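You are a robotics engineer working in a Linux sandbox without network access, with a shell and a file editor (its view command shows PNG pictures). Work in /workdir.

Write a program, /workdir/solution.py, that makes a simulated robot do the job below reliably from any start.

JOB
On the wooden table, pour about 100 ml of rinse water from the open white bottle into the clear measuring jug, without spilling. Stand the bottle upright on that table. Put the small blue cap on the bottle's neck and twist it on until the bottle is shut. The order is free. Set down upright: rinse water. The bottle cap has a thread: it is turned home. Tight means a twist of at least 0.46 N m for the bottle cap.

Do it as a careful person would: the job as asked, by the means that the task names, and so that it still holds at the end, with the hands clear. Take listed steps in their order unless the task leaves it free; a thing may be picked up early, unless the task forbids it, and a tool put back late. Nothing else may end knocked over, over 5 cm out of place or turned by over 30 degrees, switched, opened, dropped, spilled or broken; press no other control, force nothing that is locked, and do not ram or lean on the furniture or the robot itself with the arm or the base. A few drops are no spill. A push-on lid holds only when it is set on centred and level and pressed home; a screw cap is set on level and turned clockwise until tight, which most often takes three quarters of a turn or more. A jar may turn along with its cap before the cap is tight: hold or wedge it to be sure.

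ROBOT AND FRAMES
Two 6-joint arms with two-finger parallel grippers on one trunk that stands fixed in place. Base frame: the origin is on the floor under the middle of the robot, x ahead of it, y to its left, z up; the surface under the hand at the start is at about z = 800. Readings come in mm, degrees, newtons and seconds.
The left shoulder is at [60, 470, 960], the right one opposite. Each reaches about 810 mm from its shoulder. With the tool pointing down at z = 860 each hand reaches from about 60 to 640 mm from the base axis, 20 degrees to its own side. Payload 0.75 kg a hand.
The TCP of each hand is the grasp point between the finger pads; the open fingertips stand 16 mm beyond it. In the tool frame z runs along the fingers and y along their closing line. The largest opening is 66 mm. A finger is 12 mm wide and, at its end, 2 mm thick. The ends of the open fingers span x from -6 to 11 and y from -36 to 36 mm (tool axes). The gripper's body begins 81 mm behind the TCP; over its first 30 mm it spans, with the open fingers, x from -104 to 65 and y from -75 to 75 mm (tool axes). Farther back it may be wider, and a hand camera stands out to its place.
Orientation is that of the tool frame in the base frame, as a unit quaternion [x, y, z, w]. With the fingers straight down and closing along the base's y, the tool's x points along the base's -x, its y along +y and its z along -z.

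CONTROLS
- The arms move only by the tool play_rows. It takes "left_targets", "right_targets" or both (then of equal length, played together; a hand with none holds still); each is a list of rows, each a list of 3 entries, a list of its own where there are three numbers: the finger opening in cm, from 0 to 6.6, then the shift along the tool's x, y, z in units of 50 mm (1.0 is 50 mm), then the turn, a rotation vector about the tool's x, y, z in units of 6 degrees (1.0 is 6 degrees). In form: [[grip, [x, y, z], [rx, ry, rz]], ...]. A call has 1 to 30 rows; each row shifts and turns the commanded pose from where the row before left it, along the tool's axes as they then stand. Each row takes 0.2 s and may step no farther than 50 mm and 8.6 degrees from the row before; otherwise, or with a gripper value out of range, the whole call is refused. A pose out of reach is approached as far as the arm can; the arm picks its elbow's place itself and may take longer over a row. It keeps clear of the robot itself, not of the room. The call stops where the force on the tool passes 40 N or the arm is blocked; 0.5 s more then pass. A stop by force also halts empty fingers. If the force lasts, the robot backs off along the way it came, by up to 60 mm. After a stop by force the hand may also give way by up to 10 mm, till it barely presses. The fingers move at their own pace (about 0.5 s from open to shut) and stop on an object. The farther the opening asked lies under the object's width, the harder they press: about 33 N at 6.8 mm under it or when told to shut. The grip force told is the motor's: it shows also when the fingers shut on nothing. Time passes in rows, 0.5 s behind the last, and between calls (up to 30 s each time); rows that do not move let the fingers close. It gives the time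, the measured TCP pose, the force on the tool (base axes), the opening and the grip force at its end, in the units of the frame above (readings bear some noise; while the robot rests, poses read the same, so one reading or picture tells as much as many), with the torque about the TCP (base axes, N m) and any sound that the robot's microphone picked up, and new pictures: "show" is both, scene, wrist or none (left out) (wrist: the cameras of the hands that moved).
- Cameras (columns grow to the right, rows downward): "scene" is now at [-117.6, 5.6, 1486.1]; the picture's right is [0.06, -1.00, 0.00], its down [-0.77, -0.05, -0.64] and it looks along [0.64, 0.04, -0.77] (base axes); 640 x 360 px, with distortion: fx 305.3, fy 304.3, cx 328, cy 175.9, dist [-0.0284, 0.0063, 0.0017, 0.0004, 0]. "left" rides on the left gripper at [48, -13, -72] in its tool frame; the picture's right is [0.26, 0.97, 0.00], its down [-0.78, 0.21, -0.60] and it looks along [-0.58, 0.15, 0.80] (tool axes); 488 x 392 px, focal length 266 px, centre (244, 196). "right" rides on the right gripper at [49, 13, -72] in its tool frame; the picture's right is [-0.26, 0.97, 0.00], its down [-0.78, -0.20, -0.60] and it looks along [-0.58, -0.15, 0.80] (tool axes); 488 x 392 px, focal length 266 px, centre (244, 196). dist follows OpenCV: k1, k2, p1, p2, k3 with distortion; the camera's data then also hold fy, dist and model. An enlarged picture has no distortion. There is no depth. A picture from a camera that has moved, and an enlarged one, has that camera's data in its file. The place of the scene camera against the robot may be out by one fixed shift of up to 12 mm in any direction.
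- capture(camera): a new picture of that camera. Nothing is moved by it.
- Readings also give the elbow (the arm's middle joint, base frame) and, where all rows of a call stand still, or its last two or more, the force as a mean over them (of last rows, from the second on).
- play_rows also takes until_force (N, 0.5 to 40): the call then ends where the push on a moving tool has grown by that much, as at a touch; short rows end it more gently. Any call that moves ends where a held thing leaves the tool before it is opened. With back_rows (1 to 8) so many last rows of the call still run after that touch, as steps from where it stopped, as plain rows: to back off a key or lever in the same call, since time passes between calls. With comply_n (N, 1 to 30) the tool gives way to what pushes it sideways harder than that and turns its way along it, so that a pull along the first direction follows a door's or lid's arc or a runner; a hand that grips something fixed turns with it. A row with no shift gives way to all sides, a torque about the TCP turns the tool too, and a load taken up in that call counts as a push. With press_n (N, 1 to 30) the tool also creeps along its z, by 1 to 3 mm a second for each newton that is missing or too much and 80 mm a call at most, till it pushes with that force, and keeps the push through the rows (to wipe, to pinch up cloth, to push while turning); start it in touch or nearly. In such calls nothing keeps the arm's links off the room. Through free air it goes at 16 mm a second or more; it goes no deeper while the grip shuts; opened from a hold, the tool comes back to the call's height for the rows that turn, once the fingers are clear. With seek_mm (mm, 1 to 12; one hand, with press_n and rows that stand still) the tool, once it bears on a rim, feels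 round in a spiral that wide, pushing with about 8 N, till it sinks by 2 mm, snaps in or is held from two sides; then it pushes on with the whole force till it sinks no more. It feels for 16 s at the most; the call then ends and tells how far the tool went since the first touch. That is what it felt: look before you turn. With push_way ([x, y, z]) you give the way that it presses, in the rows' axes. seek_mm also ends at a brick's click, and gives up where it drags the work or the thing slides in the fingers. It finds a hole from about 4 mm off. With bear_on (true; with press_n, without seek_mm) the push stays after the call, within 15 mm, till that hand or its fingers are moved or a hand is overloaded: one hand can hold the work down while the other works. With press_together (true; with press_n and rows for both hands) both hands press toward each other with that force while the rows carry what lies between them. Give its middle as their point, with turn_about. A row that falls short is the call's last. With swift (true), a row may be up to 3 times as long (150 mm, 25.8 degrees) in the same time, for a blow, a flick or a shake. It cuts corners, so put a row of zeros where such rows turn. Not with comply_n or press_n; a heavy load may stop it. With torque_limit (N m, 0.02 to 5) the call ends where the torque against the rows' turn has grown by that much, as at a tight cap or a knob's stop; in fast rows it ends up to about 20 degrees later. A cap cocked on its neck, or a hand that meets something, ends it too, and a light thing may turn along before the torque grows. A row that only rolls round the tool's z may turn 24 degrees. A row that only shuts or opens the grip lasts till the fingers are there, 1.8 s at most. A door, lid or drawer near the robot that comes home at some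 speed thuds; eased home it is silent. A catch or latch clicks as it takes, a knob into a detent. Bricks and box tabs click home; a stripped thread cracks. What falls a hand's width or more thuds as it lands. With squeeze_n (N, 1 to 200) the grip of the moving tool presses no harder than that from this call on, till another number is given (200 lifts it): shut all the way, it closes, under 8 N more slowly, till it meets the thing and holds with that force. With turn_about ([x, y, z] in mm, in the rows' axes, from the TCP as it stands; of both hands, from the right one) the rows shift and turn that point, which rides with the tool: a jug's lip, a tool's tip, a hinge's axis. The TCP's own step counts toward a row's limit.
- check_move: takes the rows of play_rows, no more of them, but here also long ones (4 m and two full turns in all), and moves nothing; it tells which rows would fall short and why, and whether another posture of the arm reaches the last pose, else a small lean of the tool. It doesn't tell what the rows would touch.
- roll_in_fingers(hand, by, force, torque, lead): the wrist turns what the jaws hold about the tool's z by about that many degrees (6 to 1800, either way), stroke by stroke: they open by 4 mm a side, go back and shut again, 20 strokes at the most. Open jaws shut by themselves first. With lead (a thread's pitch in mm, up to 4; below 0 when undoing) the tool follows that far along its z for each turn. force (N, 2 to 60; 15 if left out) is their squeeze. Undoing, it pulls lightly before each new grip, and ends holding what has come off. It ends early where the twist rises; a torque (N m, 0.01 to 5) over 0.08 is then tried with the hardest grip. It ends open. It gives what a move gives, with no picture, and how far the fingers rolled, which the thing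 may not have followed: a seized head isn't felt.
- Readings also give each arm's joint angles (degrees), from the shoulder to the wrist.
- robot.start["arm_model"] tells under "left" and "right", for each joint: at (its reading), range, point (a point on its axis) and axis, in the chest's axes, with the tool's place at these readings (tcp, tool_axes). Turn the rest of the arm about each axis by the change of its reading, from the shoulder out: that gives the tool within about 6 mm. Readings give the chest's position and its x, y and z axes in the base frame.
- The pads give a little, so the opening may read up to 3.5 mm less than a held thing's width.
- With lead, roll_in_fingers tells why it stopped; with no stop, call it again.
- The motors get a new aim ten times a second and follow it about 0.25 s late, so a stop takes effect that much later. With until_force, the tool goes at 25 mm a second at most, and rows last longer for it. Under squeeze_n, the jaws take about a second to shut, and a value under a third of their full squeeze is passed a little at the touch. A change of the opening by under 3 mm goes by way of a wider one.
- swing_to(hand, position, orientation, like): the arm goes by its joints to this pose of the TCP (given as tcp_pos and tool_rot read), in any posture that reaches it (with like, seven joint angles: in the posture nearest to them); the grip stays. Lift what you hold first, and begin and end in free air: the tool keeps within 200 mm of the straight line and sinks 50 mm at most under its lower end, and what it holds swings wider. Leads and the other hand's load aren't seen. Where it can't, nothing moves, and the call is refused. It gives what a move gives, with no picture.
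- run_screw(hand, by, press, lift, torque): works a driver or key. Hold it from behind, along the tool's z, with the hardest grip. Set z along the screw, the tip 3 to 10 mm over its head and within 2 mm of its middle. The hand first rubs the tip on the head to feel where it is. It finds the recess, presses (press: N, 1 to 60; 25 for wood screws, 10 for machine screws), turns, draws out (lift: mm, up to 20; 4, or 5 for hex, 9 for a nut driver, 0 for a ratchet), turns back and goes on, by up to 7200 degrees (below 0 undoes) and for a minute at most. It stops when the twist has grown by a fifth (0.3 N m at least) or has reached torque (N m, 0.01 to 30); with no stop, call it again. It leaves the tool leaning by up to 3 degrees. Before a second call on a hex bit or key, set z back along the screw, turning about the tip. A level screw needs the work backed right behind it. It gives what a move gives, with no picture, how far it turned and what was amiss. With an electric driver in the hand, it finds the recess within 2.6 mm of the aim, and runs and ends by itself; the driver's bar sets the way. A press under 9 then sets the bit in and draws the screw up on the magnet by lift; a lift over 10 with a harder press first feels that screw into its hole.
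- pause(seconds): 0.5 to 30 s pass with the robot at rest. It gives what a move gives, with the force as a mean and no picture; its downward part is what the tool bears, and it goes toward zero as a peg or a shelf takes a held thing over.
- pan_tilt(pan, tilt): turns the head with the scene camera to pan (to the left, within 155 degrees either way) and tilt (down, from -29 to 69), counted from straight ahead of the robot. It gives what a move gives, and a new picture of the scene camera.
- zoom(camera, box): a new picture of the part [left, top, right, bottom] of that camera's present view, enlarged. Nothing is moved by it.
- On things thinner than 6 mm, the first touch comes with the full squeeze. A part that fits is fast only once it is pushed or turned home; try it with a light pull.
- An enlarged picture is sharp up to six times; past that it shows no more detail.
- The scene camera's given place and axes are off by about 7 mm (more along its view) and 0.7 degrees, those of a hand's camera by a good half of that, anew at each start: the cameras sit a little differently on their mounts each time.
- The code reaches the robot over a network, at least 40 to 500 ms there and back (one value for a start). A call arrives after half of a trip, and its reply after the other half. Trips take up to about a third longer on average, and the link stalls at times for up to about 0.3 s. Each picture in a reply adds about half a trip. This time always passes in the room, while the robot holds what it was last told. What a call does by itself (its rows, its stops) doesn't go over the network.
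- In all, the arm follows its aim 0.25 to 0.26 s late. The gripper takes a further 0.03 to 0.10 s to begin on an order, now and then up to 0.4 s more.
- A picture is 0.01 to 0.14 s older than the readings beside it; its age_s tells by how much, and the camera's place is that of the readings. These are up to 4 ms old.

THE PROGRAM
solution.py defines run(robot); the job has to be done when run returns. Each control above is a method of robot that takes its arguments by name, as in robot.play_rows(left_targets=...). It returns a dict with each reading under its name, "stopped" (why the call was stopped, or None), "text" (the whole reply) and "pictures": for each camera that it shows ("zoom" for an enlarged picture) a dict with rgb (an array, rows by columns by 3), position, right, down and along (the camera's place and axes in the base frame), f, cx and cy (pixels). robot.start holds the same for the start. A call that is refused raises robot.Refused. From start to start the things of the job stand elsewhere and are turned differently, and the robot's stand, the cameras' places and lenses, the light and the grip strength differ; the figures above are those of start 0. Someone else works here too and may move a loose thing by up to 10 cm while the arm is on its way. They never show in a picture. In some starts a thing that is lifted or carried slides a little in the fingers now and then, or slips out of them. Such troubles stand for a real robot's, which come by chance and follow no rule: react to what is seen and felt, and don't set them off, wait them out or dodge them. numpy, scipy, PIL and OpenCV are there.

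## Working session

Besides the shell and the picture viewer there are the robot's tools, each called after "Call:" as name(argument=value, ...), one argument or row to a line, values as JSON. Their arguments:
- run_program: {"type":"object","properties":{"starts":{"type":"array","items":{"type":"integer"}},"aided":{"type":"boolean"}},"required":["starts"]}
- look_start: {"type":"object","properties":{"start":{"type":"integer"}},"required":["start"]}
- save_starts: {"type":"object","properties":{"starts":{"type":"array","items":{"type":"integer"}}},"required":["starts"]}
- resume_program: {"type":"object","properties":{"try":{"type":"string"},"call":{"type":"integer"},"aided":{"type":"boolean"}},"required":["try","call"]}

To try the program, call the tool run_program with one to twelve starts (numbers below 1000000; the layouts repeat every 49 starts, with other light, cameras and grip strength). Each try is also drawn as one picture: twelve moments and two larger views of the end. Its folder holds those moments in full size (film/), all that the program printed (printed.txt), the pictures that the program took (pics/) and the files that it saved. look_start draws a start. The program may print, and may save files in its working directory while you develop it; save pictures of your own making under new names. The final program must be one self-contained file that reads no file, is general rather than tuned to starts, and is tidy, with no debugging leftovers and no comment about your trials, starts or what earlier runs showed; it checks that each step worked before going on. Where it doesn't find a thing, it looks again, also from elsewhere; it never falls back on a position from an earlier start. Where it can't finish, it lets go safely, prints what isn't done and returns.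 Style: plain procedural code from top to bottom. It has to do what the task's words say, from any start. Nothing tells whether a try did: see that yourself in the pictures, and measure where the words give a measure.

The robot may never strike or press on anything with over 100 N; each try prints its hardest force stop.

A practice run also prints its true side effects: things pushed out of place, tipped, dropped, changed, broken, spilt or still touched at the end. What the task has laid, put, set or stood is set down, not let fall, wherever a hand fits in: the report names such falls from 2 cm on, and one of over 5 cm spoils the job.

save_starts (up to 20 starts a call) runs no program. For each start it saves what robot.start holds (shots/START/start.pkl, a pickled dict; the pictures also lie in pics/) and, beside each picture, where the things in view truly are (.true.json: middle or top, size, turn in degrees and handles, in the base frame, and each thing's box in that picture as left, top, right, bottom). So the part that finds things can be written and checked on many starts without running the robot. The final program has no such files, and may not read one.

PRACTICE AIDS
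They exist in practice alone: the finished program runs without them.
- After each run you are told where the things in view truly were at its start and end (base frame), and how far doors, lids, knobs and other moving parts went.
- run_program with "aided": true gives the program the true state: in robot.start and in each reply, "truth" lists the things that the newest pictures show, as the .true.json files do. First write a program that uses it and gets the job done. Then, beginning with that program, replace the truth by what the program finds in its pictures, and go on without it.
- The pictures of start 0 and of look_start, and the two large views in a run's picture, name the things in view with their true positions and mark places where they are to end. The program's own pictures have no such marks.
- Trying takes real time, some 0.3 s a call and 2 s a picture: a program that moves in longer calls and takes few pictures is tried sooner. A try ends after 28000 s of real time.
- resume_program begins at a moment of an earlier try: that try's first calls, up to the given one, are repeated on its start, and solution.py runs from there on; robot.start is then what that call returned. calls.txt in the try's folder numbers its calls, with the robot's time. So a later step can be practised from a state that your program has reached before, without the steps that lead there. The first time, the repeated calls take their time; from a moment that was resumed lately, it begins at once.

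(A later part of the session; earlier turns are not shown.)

```bash
cd /workdir && ls -la . dev
```

```text
.:
total 64
drwxr-xr-x  7 agent agent  4096 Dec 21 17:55 .
drwxr-xr-x 22 root  root   4096 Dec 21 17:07 ..
drwxr-xr-x  2 agent agent  4096 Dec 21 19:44 dev
drwxr-xr-x  2 agent agent  4096 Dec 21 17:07 pics
drwxr-xr-x 27 agent agent  4096 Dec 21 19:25 runs
drwxr-xr-x 62 agent agent  4096 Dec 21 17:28 shots
-rw-r--r--  1 agent agent 31998 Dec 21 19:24 solution.py
drwxr-xr-x  3 agent agent  4096 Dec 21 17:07 start0

dev:
total 3788
drwxr-xr-x 2 agent agent    4096 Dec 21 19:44 .
drwxr-xr-x 7 agent agent    4096 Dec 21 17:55 ..
-rw-r--r-- 1 agent agent    1621 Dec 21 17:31 chk.py
-rw-r--r-- 1 agent agent    1216 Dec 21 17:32 e1.py
-rw-r--r-- 1 agent agent    1318 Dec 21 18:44 e10.py
-rw-r--r-- 1 agent agent     652 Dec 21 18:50 e11.py
-rw-r--r-- 1 agent agent     779 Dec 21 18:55 e12.py
-rw-r--r-- 1 agent agent    2688 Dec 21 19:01 e13.py
-rw-r--r-- 1 agent agent    1621 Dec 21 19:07 e14.py
-rw-r--r-- 1 agent agent     989 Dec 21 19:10 e15.py
-rw-r--r-- 1 agent agent    2619 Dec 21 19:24 e16.py
-rw-r--r-- 1 agent agent     647 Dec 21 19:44 e17.py
-rw-r--r-- 1 agent agent    1005 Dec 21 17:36 e2.py
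-rw-r--r-- 1 agent agent    1895 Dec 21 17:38 e3.py
-rw-r--r-- 1 agent agent     921 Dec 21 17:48 e4.py
-rw-r--r-- 1 agent agent     851 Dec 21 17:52 e5.py
-rw-r--r-- 1 agent agent    1155 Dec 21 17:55 e6.py
-rw-r--r-- 1 agent agent    1376 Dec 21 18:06 e7.py
-rw-r--r-- 1 agent agent    1630 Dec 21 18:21 e8.py
-rw-r--r-- 1 agent agent    1000 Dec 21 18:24 e9.py
-rw-r--r-- 1 agent agent    2320 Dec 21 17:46 fit.py
-rw-r--r-- 1 agent agent     728 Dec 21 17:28 lay.py
-rw-r--r-- 1 agent agent    4874 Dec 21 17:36 lib0.py
-rw-r--r-- 1 agent agent    5419 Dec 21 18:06 lib1.py
-rw-r--r-- 1 agent agent 3309283 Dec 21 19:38 m.png
-rw-r--r-- 1 agent agent  131965 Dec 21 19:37 m0.png
-rw-r--r-- 1 agent agent  185025 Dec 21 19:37 m1.png
-rw-r--r-- 1 agent agent     539 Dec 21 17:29 mont.py
-rw-r--r-- 1 agent agent    1239 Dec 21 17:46 ortho.py
-rw-r--r-- 1 agent agent    9768 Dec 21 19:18 p1_core.py
-rw-r--r-- 1 agent agent    8118 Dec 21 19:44 p2_view.py
-rw-r--r-- 1 agent agent    1571 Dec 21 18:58 p3_shapes.py
-rw-r--r-- 1 agent agent    8581 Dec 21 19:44 p5_room.py
-rw-r--r-- 1 agent agent   10734 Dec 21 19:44 p6_calib.py
-rw-r--r-- 1 agent agent     891 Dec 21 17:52 prof.py
-rw-r--r-- 1 agent agent    5237 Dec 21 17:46 reg.py
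-rw-r--r-- 1 agent agent     483 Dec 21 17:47 t1.py
-rw-r--r-- 1 agent agent    2369 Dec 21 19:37 t10.py
-rw-r--r-- 1 agent agent    1475 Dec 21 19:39 t11.py
-rw-r--r-- 1 agent agent    1875 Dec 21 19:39 t12.py
-rw-r--r-- 1 agent agent     578 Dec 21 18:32 t2.py
-rw-r--r-- 1 agent agent     610 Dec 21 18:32 t3.py
-rw-r--r-- 1 agent agent     529 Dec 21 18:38 t4.py
-rw-r--r-- 1 agent agent     914 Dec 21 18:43 t5.py
-rw-r--r-- 1 agent agent    2369 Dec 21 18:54 t6.py
-rw-r--r-- 1 agent agent    1750 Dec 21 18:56 t7.py
-rw-r--r-- 1 agent agent     692 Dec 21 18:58 t8.py
-rw-r--r-- 1 agent agent    1311 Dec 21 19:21 t9.py
-rw-r--r-- 1 agent agent    1163 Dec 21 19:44 v.py
-rw-r--r-- 1 agent agent     877 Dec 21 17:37 vis.py
-rw-r--r-- 1 agent agent     805 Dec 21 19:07 x_cap.py
-rw-r--r-- 1 agent agent    2535 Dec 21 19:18 x_common.py
-rw-r--r-- 1 agent agent     422 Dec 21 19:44 x_log.py
```

```bash
cd /workdir/dev && cat p1_core.py
```

```text
"""Pour about 100 ml from the bottle into the jug, stand the bottle up and screw its cap on.

Lengths are in mm and angles in degrees, in the robot's base frame unless said otherwise.
"""
from types import SimpleNamespace

import cv2
import numpy as np
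from scipy.optimize import least_squares
from scipy.spatial import cKDTree
from scipy.spatial.transform import Rotation

X, Y, Z = np.eye(3)
HANDS = ("left", "right")
TABLE = 800.0


class GiveUp(Exception):
    """A step has failed for good."""


# ---------------------------------------------------------------- arm geometry

SIDE = {"left": -1.0, "right": 1.0}
SHOULDER = {"left": np.array([60.0, 470, 960]), "right": np.array([60.0, -470, 960])}
UPPER_ARM = np.array([60.0, 0, 300])
FOREARM, WRIST_TO_TCP = 300.0, 199.7
JOINT_RANGE = np.array([[-175, 175], [-104, 70], [2, 178], [-175, 175], [-105, 126], [-175, 175]])


def unit(v):
    return v / np.linalg.norm(v, axis=-1, keepdims=True)


def turn(vector):
    """Rotation matrix of a rotation vector."""
    return cv2.Rodrigues(np.radians(np.asarray(vector, float)))[0]


def turn_of(matrix):
    """Rotation vector of a rotation matrix."""
    return np.degrees(Rotation.from_matrix(matrix).as_rotvec())


def heading(vector):
    return np.degrees(np.arctan2(vector[1], vector[0]))


def toward(yaw):
    return turn(Z * yaw)[:, 0]


def from_side(yaw, pitch=0.0, roll=0.0):
    """Tool pointing along a heading, its camera on top, then pitched down and rolled."""
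    return turn(Z * yaw) @ turn(Y * (90 + pitch)) @ turn(Z * (180 + roll))


def from_above(yaw):
    return turn(Z * yaw) @ turn(Y * 180)


def chain(hand, q):
    """TCP, tool axes, elbow and wrist at the six joint angles q."""
    side = SIDE[hand]
    axes = turn(Z * side * q[0]) @ turn(Y * q[1])
    elbow = SHOULDER[hand] + axes @ UPPER_ARM
    axes = axes @ turn(Y * q[2])
    wrist = elbow + axes[:, 2] * FOREARM
    axes = axes @ turn(Z * side * q[3]) @ turn(Y * q[4]) @ turn(Z * side * q[5])
    return wrist + axes[:, 2] * WRIST_TO_TCP, axes, elbow, wrist


def forward(hand, q):
    return chain(hand, q)[:2]


def posture(hand, tcp, axes):
    """The joint angles, elbow up and wrist unflipped, that give a tool pose; None if it is out of reach."""
    side, upper = SIDE[hand], np.linalg.norm(UPPER_ARM)
    wrist = tcp - axes[:, 2] * WRIST_TO_TCP - SHOULDER[hand]
    reach = np.linalg.norm(wrist)
    if not 50 < reach < upper + FOREARM - 1:
        return None
    rise = np.arcsin(wrist[2] / reach)
    upper_rise = rise + np.arccos((upper ** 2 + reach ** 2 - FOREARM ** 2) / (2 * upper * reach))
    fore_rise = rise - np.arccos((FOREARM ** 2 + reach ** 2 - upper ** 2) / (2 * FOREARM * reach))
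    lift = 90 - np.degrees(upper_rise + np.arctan2(UPPER_ARM[0], UPPER_ARM[2]))
    bend = 90 - np.degrees(fore_rise) - lift
    rest = (turn(Z * heading(wrist)) @ turn(Y * (lift + bend))).T @ axes
    return np.array([side * heading(wrist), lift, bend, side * heading(rest[:, 2]),
                     np.degrees(np.arccos(np.clip(rest[2, 2], -1, 1))), side * heading(rest[2] * [-1, 1, 1])])


def jacobian(hand, q, point):
    """Shift (mm) and turn (degrees) of a point of the tool per degree of each joint."""
    tcp, axes = forward(hand, q)
    columns = []
    for step in np.eye(6) * 0.01:
        tcp1, axes1 = forward(hand, q + step)
        columns.append(np.r_[tcp1 - tcp + (axes1 - axes) @ point, turn_of(axes1 @ axes.T)] / 0.01)
    return np.array(columns).T


def eased(steps):
    """Fractions from 0 to 1 that start and end softly, none of them over 1 / steps apart."""
    count = int(np.ceil(steps)) + (2 if steps > 2 else 0)
    speed = np.minimum(1.0, 0.5 * np.minimum(np.arange(count) + 1, count - np.arange(count)))
    return np.cumsum(speed) / speed.sum()


def line_path(hand, q, poses, mm=25.0, degrees=6.0):
    """Joint angles along straight moves from q through tool poses; None if the arm cannot follow them."""
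    path = [q]
    for tcp, axes in poses:
        if path[-1] is None:
            return None
        tcp0, axes0 = forward(hand, path[-1])
        spin = turn_of(axes0.T @ axes)
        for t in eased(max(np.linalg.norm(tcp - tcp0) / mm, np.linalg.norm(spin) / degrees, 1)):
            q = posture(hand, tcp0 + (tcp - tcp0) * t, axes0 @ turn(spin * t))
            if q is None or np.abs(q - path[-1]).max() > 30 + degrees:
                return None
            path.append(q)
    return path


def joint_path(hand, q0, q1, mm=35.0, degrees=7.0):
    """Joint angles along a move that is straight in joint space."""
    poses = [forward(hand, q0 + (q1 - q0) * t) for t in np.linspace(0, 1, 13)]
    steps = max(max(np.linalg.norm(b[0] - a[0]) / mm, np.linalg.norm(turn_of(a[1].T @ b[1])) / degrees)
                for a, b in zip(poses, poses[1:])) * 12
    return [q0] + [q0 + (q1 - q0) * t for t in eased(max(steps, np.abs(q1 - q0).max() / 10, 1))]


# ---------------------------------------------------------------- moving the arms

# A joint stays put while its aim lies within this many degrees of the point of balance.
STICKING = np.array([0.10, 1.0, 0.28, 0.12, 0.2, 0.2])
MOST_SAG = np.array([1.0, 3.5, 2.0, 1.5, 2.0, 1.5])


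def read_joints(reply, hand):
    return np.delete(np.array(reply[hand + "_joint angles"], float), 2)


def read_pose(reply, hand):
    return np.array(reply[hand + "_tcp_pos"], float), Rotation.from_quat(reply[hand + "_tool_rot"]).as_matrix()


def new_arm(reply, hand):
    """What is kept of an arm: its calibration, its aim and where its joints sit in their friction."""
    tcp, axes = read_pose(reply, hand)
    camera = reply["pictures"][hand]
    eye_axes = np.array([camera["right"], camera["down"], camera["along"]]).T
    return SimpleNamespace(offsets=np.zeros(6), eye=axes.T @ (camera["position"] - tcp),
                           eye_axes=turn(turn_of(axes.T @ eye_axes)), aim=(tcp, axes),
                           sag=np.zeros(6), slack=np.zeros(6), grip=6.6, load=None)


def joints(job, hand):
    """True joint angles."""
    return read_joints(job.now, hand) + job.arms[hand].offsets


def true_pose(hand, read_q, read_tcp, offsets):
    """True tool pose; the TCP's reading is finer than those of the joints."""
    tcp, axes = forward(hand, read_q + offsets)
    return tcp + read_tcp - forward(hand, read_q)[0], axes


def tool_pose(job, hand):
    return true_pose(hand, read_joints(job.now, hand), read_pose(job.now, hand)[0], job.arms[hand].offsets)


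def opening(job, hand):
    return job.now[hand + "_opening"]


def play(job, hand, aims, rest=1, **options):
    """Lead the arm's aim through joint angles. Returns why the robot stopped early, or None."""
    arm = job.arms[hand]
    rows = []
    for q in aims:
        tcp, axes = forward(hand, q)
        spin = turn_of(arm.aim[1].T @ axes)
        shift = tcp - arm.aim[0]
        parts = int(max(np.linalg.norm(shift) / 48, np.linalg.norm(spin) / 8.4)) + 1
        for part in range(parts):
            step = (arm.aim[1] @ turn(spin * part / parts)).T @ shift / parts
            rows.append([arm.grip, (step / 50).tolist(), (spin / parts / 6).tolist()])
        arm.aim = (tcp, axes)
    rows += [[arm.grip, [0, 0, 0], [0, 0, 0]]] * rest
    for first in range(0, len(rows), 30):
        job.now = job.robot.play_rows(**{hand + "_targets": rows[first:first + 30]}, **options)
        if job.now["stopped"]:
            arm.aim, arm.slack = read_pose(job.now, hand), np.zeros(6)
            return job.now["stopped"]
    return None


def follow(job, hand, path, slack=None, free=True, **options):
    """Move along true joint angles, leading each joint by its sag and friction.

    `slack` sets the friction lead outright; a move that is not `free` may end in contact.
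    """
    arm = job.arms[hand]
    aims = []
    for before, q in zip(path, path[1:]):
        arm.slack = np.clip(arm.slack + 8 * (q - before) / STICKING, -1, 1) if slack is None else slack
        aims.append(q - arm.offsets + arm.sag + arm.slack * STICKING)
    stopped = play(job, hand, aims, **options)
    if free and not stopped:
        lag = aims[-1] - read_joints(job.now, hand) - arm.slack * STICKING
        arm.sag = np.clip(lag, -MOST_SAG, MOST_SAG)
    return stopped


def pose_error(job, hand, goal, axes, point):
    tcp, now_axes = tool_pose(job, hand)
    return np.r_[goal - tcp - now_axes @ point, turn_of(axes @ now_axes.T)]


def nudge(job, hand, error, point, fine=False, **options):
    """One small move against a pose error. A fine one leaves the elbow, which is erratic, at rest."""
    q = joints(job, hand)
    weights = np.array([1, 1, 1] + [0.7 if fine else 3.0] * 3)
    matrix = jacobian(hand, q, point) * weights[:, None]
    damping = np.diag([0.3, 0.3, 100.0 if fine else 0.5, 0.3, 0.3, 0.3])
    step = np.linalg.lstsq(np.vstack([matrix, damping]), np.r_[error * weights, np.zeros(6)], rcond=None)[0]
    step[np.linalg.norm(matrix, axis=0) * np.abs(step) < 0.2] = 0
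    return follow(job, hand, [q, q + step], slack=np.sign(step), **options)


def settle(job, hand, goal, axes, within=1.5, point=np.zeros(3), tries=8):
    """Creep until a point of the tool is at the goal. Returns the distance that is left."""
    for _ in range(tries):
        error = pose_error(job, hand, goal, axes, point)
        distance, angle = np.linalg.norm(error[:3]), np.linalg.norm(error[3:])
        log('  settle', hand, error.round(1), job.arms[hand].sag.round(2))
        if distance < within and angle < 1.2:
            break
        nudge(job, hand, error, point, fine=distance < 3 and angle < 1.0 and axes[2, 2] < -0.9)
    return np.linalg.norm(pose_error(job, hand, goal, axes, point)[:3])


def set_grip(job, hand, width):
    job.arms[hand].grip = width / 10
    play(job, hand, [], rest=4)
```

```bash
cd /workdir/dev && cat p2_view.py p3_shapes.py
```

```text
# ---------------------------------------------------------------- cameras and outlines

def picture_axes(picture):
    return turn(turn_of(np.array([picture["right"], picture["down"], picture["along"]]).T))


def make_view(picture, position, axes):
    """A picture together with its camera's true place and axes."""
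    rgb = np.ascontiguousarray(picture["rgb"][:, :, :3])
    soft = cv2.GaussianBlur(rgb.astype(np.float32), (0, 0), 0.8)
    return SimpleNamespace(rgb=rgb, position=position, axes=axes, size=np.array(rgb.shape[1::-1]),
                           focal=np.array([picture["f"], picture.get("fy", picture["f"])], float),
                           centre=np.array([picture["cx"], picture["cy"]], float),
                           dist=picture.get("dist"), soft=soft,
                           blue=(soft[..., 2] - soft[..., 0]) / (soft[..., 2] + soft[..., 0] + 20))


def placed(view, position, axes):
    return SimpleNamespace(**{**vars(view), "position": position, "axes": axes})


def project(view, points):
    """Pixel places of points; those behind the camera land far outside the picture."""
    local = (np.asarray(points, float) - view.position) @ view.axes
    xy = np.where(local[..., 2:] > 1, local[..., :2] / np.maximum(local[..., 2:], 1), 9.0)
    if view.dist is not None:
        k1, k2, p1, p2, _ = view.dist
        x, y = xy[..., 0], xy[..., 1]
        r2 = np.minimum(x * x + y * y, 3.0)
        xy = xy * (1 + k1 * r2 + k2 * r2 * r2)[..., None] + np.stack(
            [2 * p1 * x * y + p2 * (r2 + 2 * x * x), p1 * (r2 + 2 * y * y) + 2 * p2 * x * y], -1)
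    return xy * view.focal + view.centre


def along_rays(position, rays, height):
    return position + rays * (height - position[2]) / rays[..., 2:]


def on_plane(view, pixels, height):
    """Where the rays through pixels of an undistorted view meet a level plane."""
    xy = (np.asarray(pixels, float) - view.centre) / view.focal
    return along_rays(view.position, np.concatenate([xy, np.ones_like(xy[..., :1])], -1) @ view.axes.T, height)


def in_picture(view, pixels, border=1.0):
    return np.all((pixels > border) & (pixels < view.size - border), -1)


def sample(image, pixels):
    """Interpolated image values at a table of pixel places."""
    return cv2.remap(image, (pixels - 0.5).astype(np.float32), None, cv2.INTER_LINEAR,
                     borderMode=cv2.BORDER_REPLICATE)


def camera_pose(job, name):
    if name == "scene":
        position, axes = job.scene_pose
        return position + job.scene_error[3:], axes @ turn(job.scene_error[:3])
    tcp, axes = tool_pose(job, name)
    return tcp + axes @ job.arms[name].eye, axes @ job.arms[name].eye_axes


def look(job, name):
    """A whole picture of a camera."""
    return make_view(job.robot.capture(camera=name)["pictures"][name], *camera_pose(job, name))


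def look_box(job, name, box):
    """An enlarged picture of a box of pixels."""
    reply = job.robot.zoom(camera=name, box=[int(round(edge)) for edge in box])
    return make_view(reply["pictures"]["zoom"], *camera_pose(job, name))


def look_at(job, name, point, radius):
    """An enlarged picture of a ball round a point, or of as much of it as the camera has in view."""
    lens = placed(job.lenses[name], *camera_pose(job, name))
    pixels = project(lens, point + radius * np.vstack([np.eye(3), -np.eye(3)]) @ lens.axes.T)
    share = np.clip((np.ptp(pixels, axis=0) / lens.size).max(), 1 / 6, 0.95)
    corner = np.clip(pixels.mean(0) - share * lens.size / 2, 0, (1 - share) * lens.size)
    return look_box(job, name, np.r_[corner, corner + share * lens.size])


def circles(profile, count=48):
    """Points of a round body, given as (radius, height) pairs, in its own frame."""
    angles = np.linspace(0, 2 * np.pi, count, endpoint=False)
    return np.vstack([np.c_[r * np.cos(angles), r * np.sin(angles), np.full(count, z)] for r, z in profile])


def leaning(lean):
    """Axes of a body that leans by a rotation vector about x and y."""
    return turn([lean[0], lean[1], 0])


def silhouette(view, points):
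    """Indices of the points that make up the outline of a convex body."""
    return cv2.convexHull(project(view, points).astype(np.float32), returnPoints=False)[:, 0]


def outline(view, shape, origin, axes, count=90):
    """Evenly spread points on the outline of a convex shape, and their outward normals in the picture."""
    corners = shape[silhouette(view, origin + shape @ axes.T)]
    corners = np.vstack([corners, corners[:1]])
    pixels = project(view, origin + corners @ axes.T)
    steps = np.diff(pixels, axis=0)
    run = np.r_[0, np.cumsum(np.linalg.norm(steps, axis=1) + 1e-6)]
    places = (np.arange(count) + 0.5) / count * run[-1]
    points = np.stack([np.interp(places, run, corners[:, k]) for k in range(3)], 1)
    normals = unit(steps[np.searchsorted(run, places) - 1][:, ::-1] * [1, -1] + 1e-9)
    outward = np.sum(normals * (project(view, origin + points @ axes.T) - pixels.mean(0)), 1)
    return points, normals * np.sign(outward)[:, None]


def covered(view, pixels, points, margin=2.0):
    """Which pixels lie within the outline of a convex body."""
    hull = cv2.convexHull(project(view, points).astype(np.float32))
    return np.array([cv2.pointPolygonTest(hull, (float(u), float(v)), True) > -margin for u, v in pixels], bool)


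def find_edges(view, image, pixels, normals, reach, contrast):
    """Along each normal, the offset at which the image falls most steeply, and whether it does so clearly."""
    offsets = np.arange(-np.ceil(reach) - 3, np.ceil(reach) + 4)
    places = pixels[:, None] + normals[:, None] * offsets[None, :, None]
    values = sample(image, places)
    fall = values[:, :-2] - values[:, 2:]
    best = 2 + np.argmax(fall[:, 2:-2] * (1 - 0.3 * (offsets[3:-3] / (reach + 1)) ** 2), 1)
    rows = np.arange(len(pixels))
    before, peak, after = (fall[rows, best + k] for k in (-1, 0, 1))
    shift = np.clip((after - before) / (2 * np.maximum(2 * peak - before - after, 1e-6)), -1, 1)
    clear = (values[rows, best - 1] - values[rows, best + 3] > contrast) & (peak >= np.maximum(before, after))
    return offsets[best + 1] + shift, clear & in_picture(view, places[rows, best + 1], 3)


def fit_outline(views, edges_of, start, spread, reaches):
    """Fit a pose (x, y, z and a lean about x and y) to edges in pictures.

    edges_of(view, origin, axes) lists (points, normals, image, contrast); `spread` tells how far each
    number may be from `start`; the search narrows through `reaches`, in mm.
    Returns the pose, and the share of the edge points in view that agree with it.
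    """
    start, spread = np.array(start, float), np.array(spread, float)
    pose = start.copy()
    for reach in reaches:
        origin, axes = pose[:3], leaning(pose[3:])
        matches, sought = [], 0
        for view in views:
            scale = view.focal[0] / max((origin - view.position) @ view.axes[:, 2], 30.0)
            for points, normals, image, contrast in edges_of(view, origin, axes):
                if len(points):
                    pixels = project(view, origin + points @ axes.T)
                    offsets, clear = find_edges(view, image, pixels, normals, max(reach * scale, 2), contrast)
                    found = pixels + normals * offsets[:, None]
                    matches.append((view, points[clear], normals[clear], found[clear], max(0.15 * reach * scale, 0.6)))
                    sought += in_picture(view, pixels, 3).sum()
        if sum(len(match[1]) for match in matches) < 12:
            return pose, 0.0

        def misses(x):
            return np.concatenate([np.sum((project(view, x[:3] + points @ leaning(x[3:]).T) - found) * normals, 1) / noise
                                   for view, points, normals, found, noise in matches])

        def residuals(x):
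            miss = misses(x)
            return np.r_[np.sign(miss) * np.sqrt(np.log1p(miss ** 2)), (x - start) / spread]

        pose = least_squares(residuals, pose, x_scale=np.minimum(spread, 1), max_nfev=25).x
    return pose, np.sum(np.abs(misses(pose)) < 2.0) / max(sought, 30)


# ---------------------------------------------------------------- the bottle and the cap in pictures

BOTTLE_HEIGHT, CAP_HEIGHT = 188.0, 16.0
# Shapes of the bottle have their origin in the middle of its mouth, that of the cap in its open side.
NECK = circles([(16, 0), (16, -24)])
RING = circles([(17.87 + np.cos(a), -16.7 + np.sin(a)) for a in np.radians([-90, -45, 0, 45, 90])], 72)
CAP = circles([(18.6, 0), (19, 0.4), (19, 14.5), (18.8, 15.25), (18.25, 15.8), (17.5, 16)], 72)
CAP_TOP = circles([(18.8, 15.1)], 72)


def cap_edges(view, origin, axes):
    return [(*outline(view, CAP, origin, axes), view.blue, 0.12)]


def held_cap_edges(view, origin, axes):
    """The outline, and the near edge of the top, which tells how the cap leans."""
    points, normals = outline(view, CAP_TOP, origin, axes, 60)
    near = points[:, :2] @ unit(((view.position - origin) @ axes)[:2]) > 10
    return cap_edges(view, origin, axes) + [(points[near], normals[near], view.blue, 0.03)]


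def ring_edges(hidden_by):
    """Edges of the blue ring on the neck, without those that lie behind the given points' outline."""
    def edges(view, origin, axes):
        points, normals = outline(view, RING, origin, axes)
        pixels = project(view, origin + points @ axes.T)
        seen = ~covered(view, pixels, origin + NECK[:48] @ axes.T) & ~covered(view, pixels, origin + (NECK * [1, 1, 0.6]) @ axes.T)
        if hidden_by is not None:
            seen &= ~covered(view, pixels, hidden_by, 4)
        return [(points[seen], normals[seen], view.blue, 0.12)]
    return edges
```

```bash
cd /workdir/dev && cat p5_room.py
```

```text
# ---------------------------------------------------------------- room to move

# Balls (x, y, z, radius) that wrap the gripper, in the tool frame; a finger's y counts from its pad.
FINGER_BALLS = np.array([[2, 1, 9, 8], [2, 5, -12, 11], [0, 11, -38, 17], [0, 17, -64, 24]], float)
HAND_BALLS = np.array([[0, -49, -102, 31], [0, 0, -102, 31], [0, 49, -102, 31], [42, 0, -88, 28],
                       [-45, 0, -105, 30], [-76, 0, -110, 35], [0, 0, -150, 42], [0, 0, -200, 45]], float)
CARRIED_BOTTLE = circles([(36, -188), (36, -150), (36, -110), (36, -64), (16, -24), (16, 0)], 10)
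ROOF = [(800, 0, 620, TABLE + BOTTLE_HEIGHT + 12)]
PARKED = np.array([0.0, -12, 80, 0, 100, 0])


def arm_balls(hand, q, width=66.0):
    tcp, axes, elbow, wrist = chain(hand, q)
    finger = FINGER_BALLS + [0, width / 2, 0, 0]
    tool = np.vstack([finger, finger * [1, -1, 1, 1], HAND_BALLS])
    links = [np.r_[wrist + (elbow - wrist) * t, 42] for t in (0.2, 0.4, 0.6, 0.8, 1)]
    links += [np.r_[elbow + (SHOULDER[hand] - elbow) * t, 52] for t in (0.25, 0.5, 0.75)]
    return np.vstack([np.c_[tcp + tool[:, :3] @ axes.T, tool[:, 3]], links])


def jug_posts(place):
    """Upright cylinders (x, y, radius, top) that wrap the jug whichever way its handle points."""
    return [(*place[:2], 82, TABLE + 145), (*place[:2], 99, TABLE + 134)]


def bottle_posts(place):
    return [(*place[:2], 37, TABLE + 140), (*place[:2], 20, TABLE + BOTTLE_HEIGHT + 8)]


def gap_to_posts(balls, posts):
    gap = np.inf
    for x, y, radius, top in posts:
        beside, above = np.hypot(balls[:, 0] - x, balls[:, 1] - y) - radius, balls[:, 2] - top
        outside = np.hypot(np.maximum(beside, 0), np.maximum(above, 0)) + np.minimum(np.maximum(beside, above), 0)
        gap = min(gap, (outside - balls[:, 3]).min())
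    return gap


def gap_between(balls, others):
    return (np.linalg.norm(balls[:, None, :3] - others[None, :, :3], axis=2) - balls[:, 3:] - others[:, 3]).min()


def carried_balls(hand, q, load):
    """Points on a held bottle; `load` is its mouth and its axes in the tool frame."""
    tcp, axes = forward(hand, q)
    return np.c_[tcp + (load[0] + CARRIED_BOTTLE @ load[1].T) @ axes.T, np.ones(len(CARRIED_BOTTLE))]


def other(hand):
    return HANDS[hand == "left"]


def ease(job, hand, path, posts, load=None, beside=None):
    """How easy a path is: from 0 at a tight gap, a joint limit, full stretch or a straight wrist, up to 1.

    `beside` wraps the other arm, which counts as parked if it is left out.
    """
    if path is None or path[0] is None:
        return -1.0
    path = np.array(path)
    read = path - job.arms[hand].offsets
    scores = [1.0, (min((read - JOINT_RANGE[:, 0]).min(), (JOINT_RANGE[:, 1] - read).min()) - 5) / 20,
              (path[:, 4].min() - 14) / 25, (path[:, 2].min() - 30) / 25]
    if min(scores) > 0:
        balls = np.vstack([arm_balls(hand, q, 66 if load is None else 32) for q in path])
        beside = arm_balls(other(hand), PARKED) if beside is None else beside
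        scores += [(gap_to_posts(balls, posts) - 8) / 12, (gap_between(balls, beside) - 15) / 30,
                   (600 - np.abs(balls[:, 1]) - balls[:, 3]).min() / 20, (balls[8:, 2] - balls[8:, 3] - TABLE + 2).min()]
        if load is not None:
            scores.append((gap_to_posts(np.vstack([carried_balls(hand, q, load) for q in path]), posts) - 2) / 6)
    return min(scores)


def on_table(job, place, margin):
    return cv2.pointPolygonTest(job.table[:, :2].astype(np.float32), (float(place[0]), float(place[1])), True) > margin


def other_balls(job, hand):
    return arm_balls(other(hand), joints(job, other(hand)))


def travel(job, hand, goal):
    """Swing by the joints to a posture, staying above everything that stands on the table."""
    start, lifted = joints(job, hand), np.array([0, -18.0, 0, 0, 0, 0])
    routes = [[], [(start + goal) / 2 + lifted], [start + lifted, goal + lifted], [PARKED],
              [start + lifted, PARKED, goal + lifted]]
    paths = []
    for route in routes:
        path = [start]
        for q in route + [goal]:
            path += joint_path(hand, path[-1], q)[1:]
        balls = np.vstack([arm_balls(hand, q) for q in path[2:-2] + [goal]])
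        room = min(gap_to_posts(balls, ROOF), gap_between(balls, other_balls(job, hand)) - 20)
        paths.append((min(room, 10) - len(route), path))
        if room > 10:
            break
    if follow(job, hand, max(paths, key=lambda pair: pair[0])[1]):
        raise GiveUp(f"the {hand} arm was stopped on its way")


# ---------------------------------------------------------------- planning grips, carries and the pour

NECK_GRIP, CARRY_LIFT = 171.0, 30.0
PITCHES = (0.0, 15.0, 30.0)
# The pour: how far the mouth is from the jug's axis, how high over the table, and the tilt.
POUR_WAY = ((160, BOTTLE_HEIGHT + CARRY_LIFT, 0), (115, 240, 45), (32, 236, 68), (24, 232, 76), (24, 232, 88))


def coarse_path(hand, poses):
    return line_path(hand, posture(hand, *poses[0]), poses[1:], 70, 18)


def side_approach(place, yaw, pitch, height=NECK_GRIP):
    """Tool poses that come down on a standing bottle: high over it, just over it and round it."""
    axes, grip = from_side(yaw, pitch), np.r_[place[:2], TABLE + height]
    return [(grip + Z * (325 - height) - toward(yaw) * 40, axes), (grip + Z * (216 - height), axes), (grip, axes)]


def upright_load(pitch):
    axes = from_side(0, pitch).T
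    return axes @ Z * (BOTTLE_HEIGHT - NECK_GRIP), axes


def carry_pose(place, yaw, pitch):
    return np.r_[place[:2], TABLE + NECK_GRIP + CARRY_LIFT], from_side(yaw, pitch)


def pour_pose(jug, yaw, sense, load, back, height, tilt):
    """The tool pose that holds the bottle tilted sideways, toward the jug."""
    way = toward(yaw + 90 * sense)
    axes = turn(np.cross(Z, way) * tilt) @ turn(Z * yaw) @ load[1].T
    return np.r_[jug[:2], TABLE + height] - way * back - toward(yaw) * 10 - axes @ load[0], axes


def neck_grips(job, hand, place):
    """(ease, yaw, pitch) of the side grips that a hand can take of the bottle at a place."""
    grips = []
    for pitch in PITCHES:
        for yaw in heading(place - SHOULDER[hand]) + np.arange(-90, 91, 10):
            score = ease(job, hand, coarse_path(hand, side_approach(place, yaw, pitch)), jug_posts(job.jug))
            if score > 0:
                grips.append((score - pitch / 300, yaw, pitch))
    return sorted(grips, reverse=True)


def carry_ease(job, hand, pitch, start, start_yaw, end, end_yaw):
    path = coarse_path(hand, [carry_pose(start, start_yaw, pitch), carry_pose(end, end_yaw, pitch)])
    return ease(job, hand, path, jug_posts(job.jug), upright_load(pitch))


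def sight_gap(job, balls, point):
    """How far balls stay from the scene camera's line of sight to a point."""
    ray = unit(camera_pose(job, "scene")[0] - point)
    return (np.linalg.norm(np.cross(balls[:, :3] - point, ray), axis=1) - balls[:, 3]).min()


def pours(job, hand):
    """(ease, yaw, pitch, sense) of the ways in which a hand can pour, leaving the jug's foot in sight."""
    found = []
    for pitch in PITCHES:
        load = upright_load(pitch)
        for yaw in heading(job.jug - SHOULDER[hand]) + np.arange(-90, 91, 10):
            for sense in (1, -1):
                poses = [pour_pose(job.jug, yaw, sense, load, *step) for step in POUR_WAY]
                if on_table(job, poses[0][0], 45):
                    path = coarse_path(hand, poses)
                    score = ease(job, hand, path, jug_posts(job.jug), load)
                    if score > 0:
                        q = posture(hand, *poses[2])
                        balls = np.vstack([arm_balls(hand, q, 32), carried_balls(hand, q, load)])
                        score = min(score, (sight_gap(job, balls, job.jug + Z * 10) - 25) / 30)
                    if score > 0:
                        found.append((score, yaw, pitch, sense))
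    return sorted(found, reverse=True)


def best_carry(job, hand, grips, place, ends):
    """Of the grips and the ends (ease, yaw, pitch, place, ...), the pair with the easiest carry between them."""
    pairs = [(min(grip[0], end[0]) - abs(grip[1] - end[1]) / 1000, grip, end)
             for grip in grips for end in ends if grip[2] == end[2]]
    best = (0.0, None, None)
    for bound, grip, end in sorted(pairs, key=lambda pair: -pair[0])[:250]:
        if bound <= best[0]:
            break
        score = min(bound, carry_ease(job, hand, grip[2], place, grip[1], end[3], end[1]))
        if score > best[0]:
            best = (score, grip, end)
    return best
```

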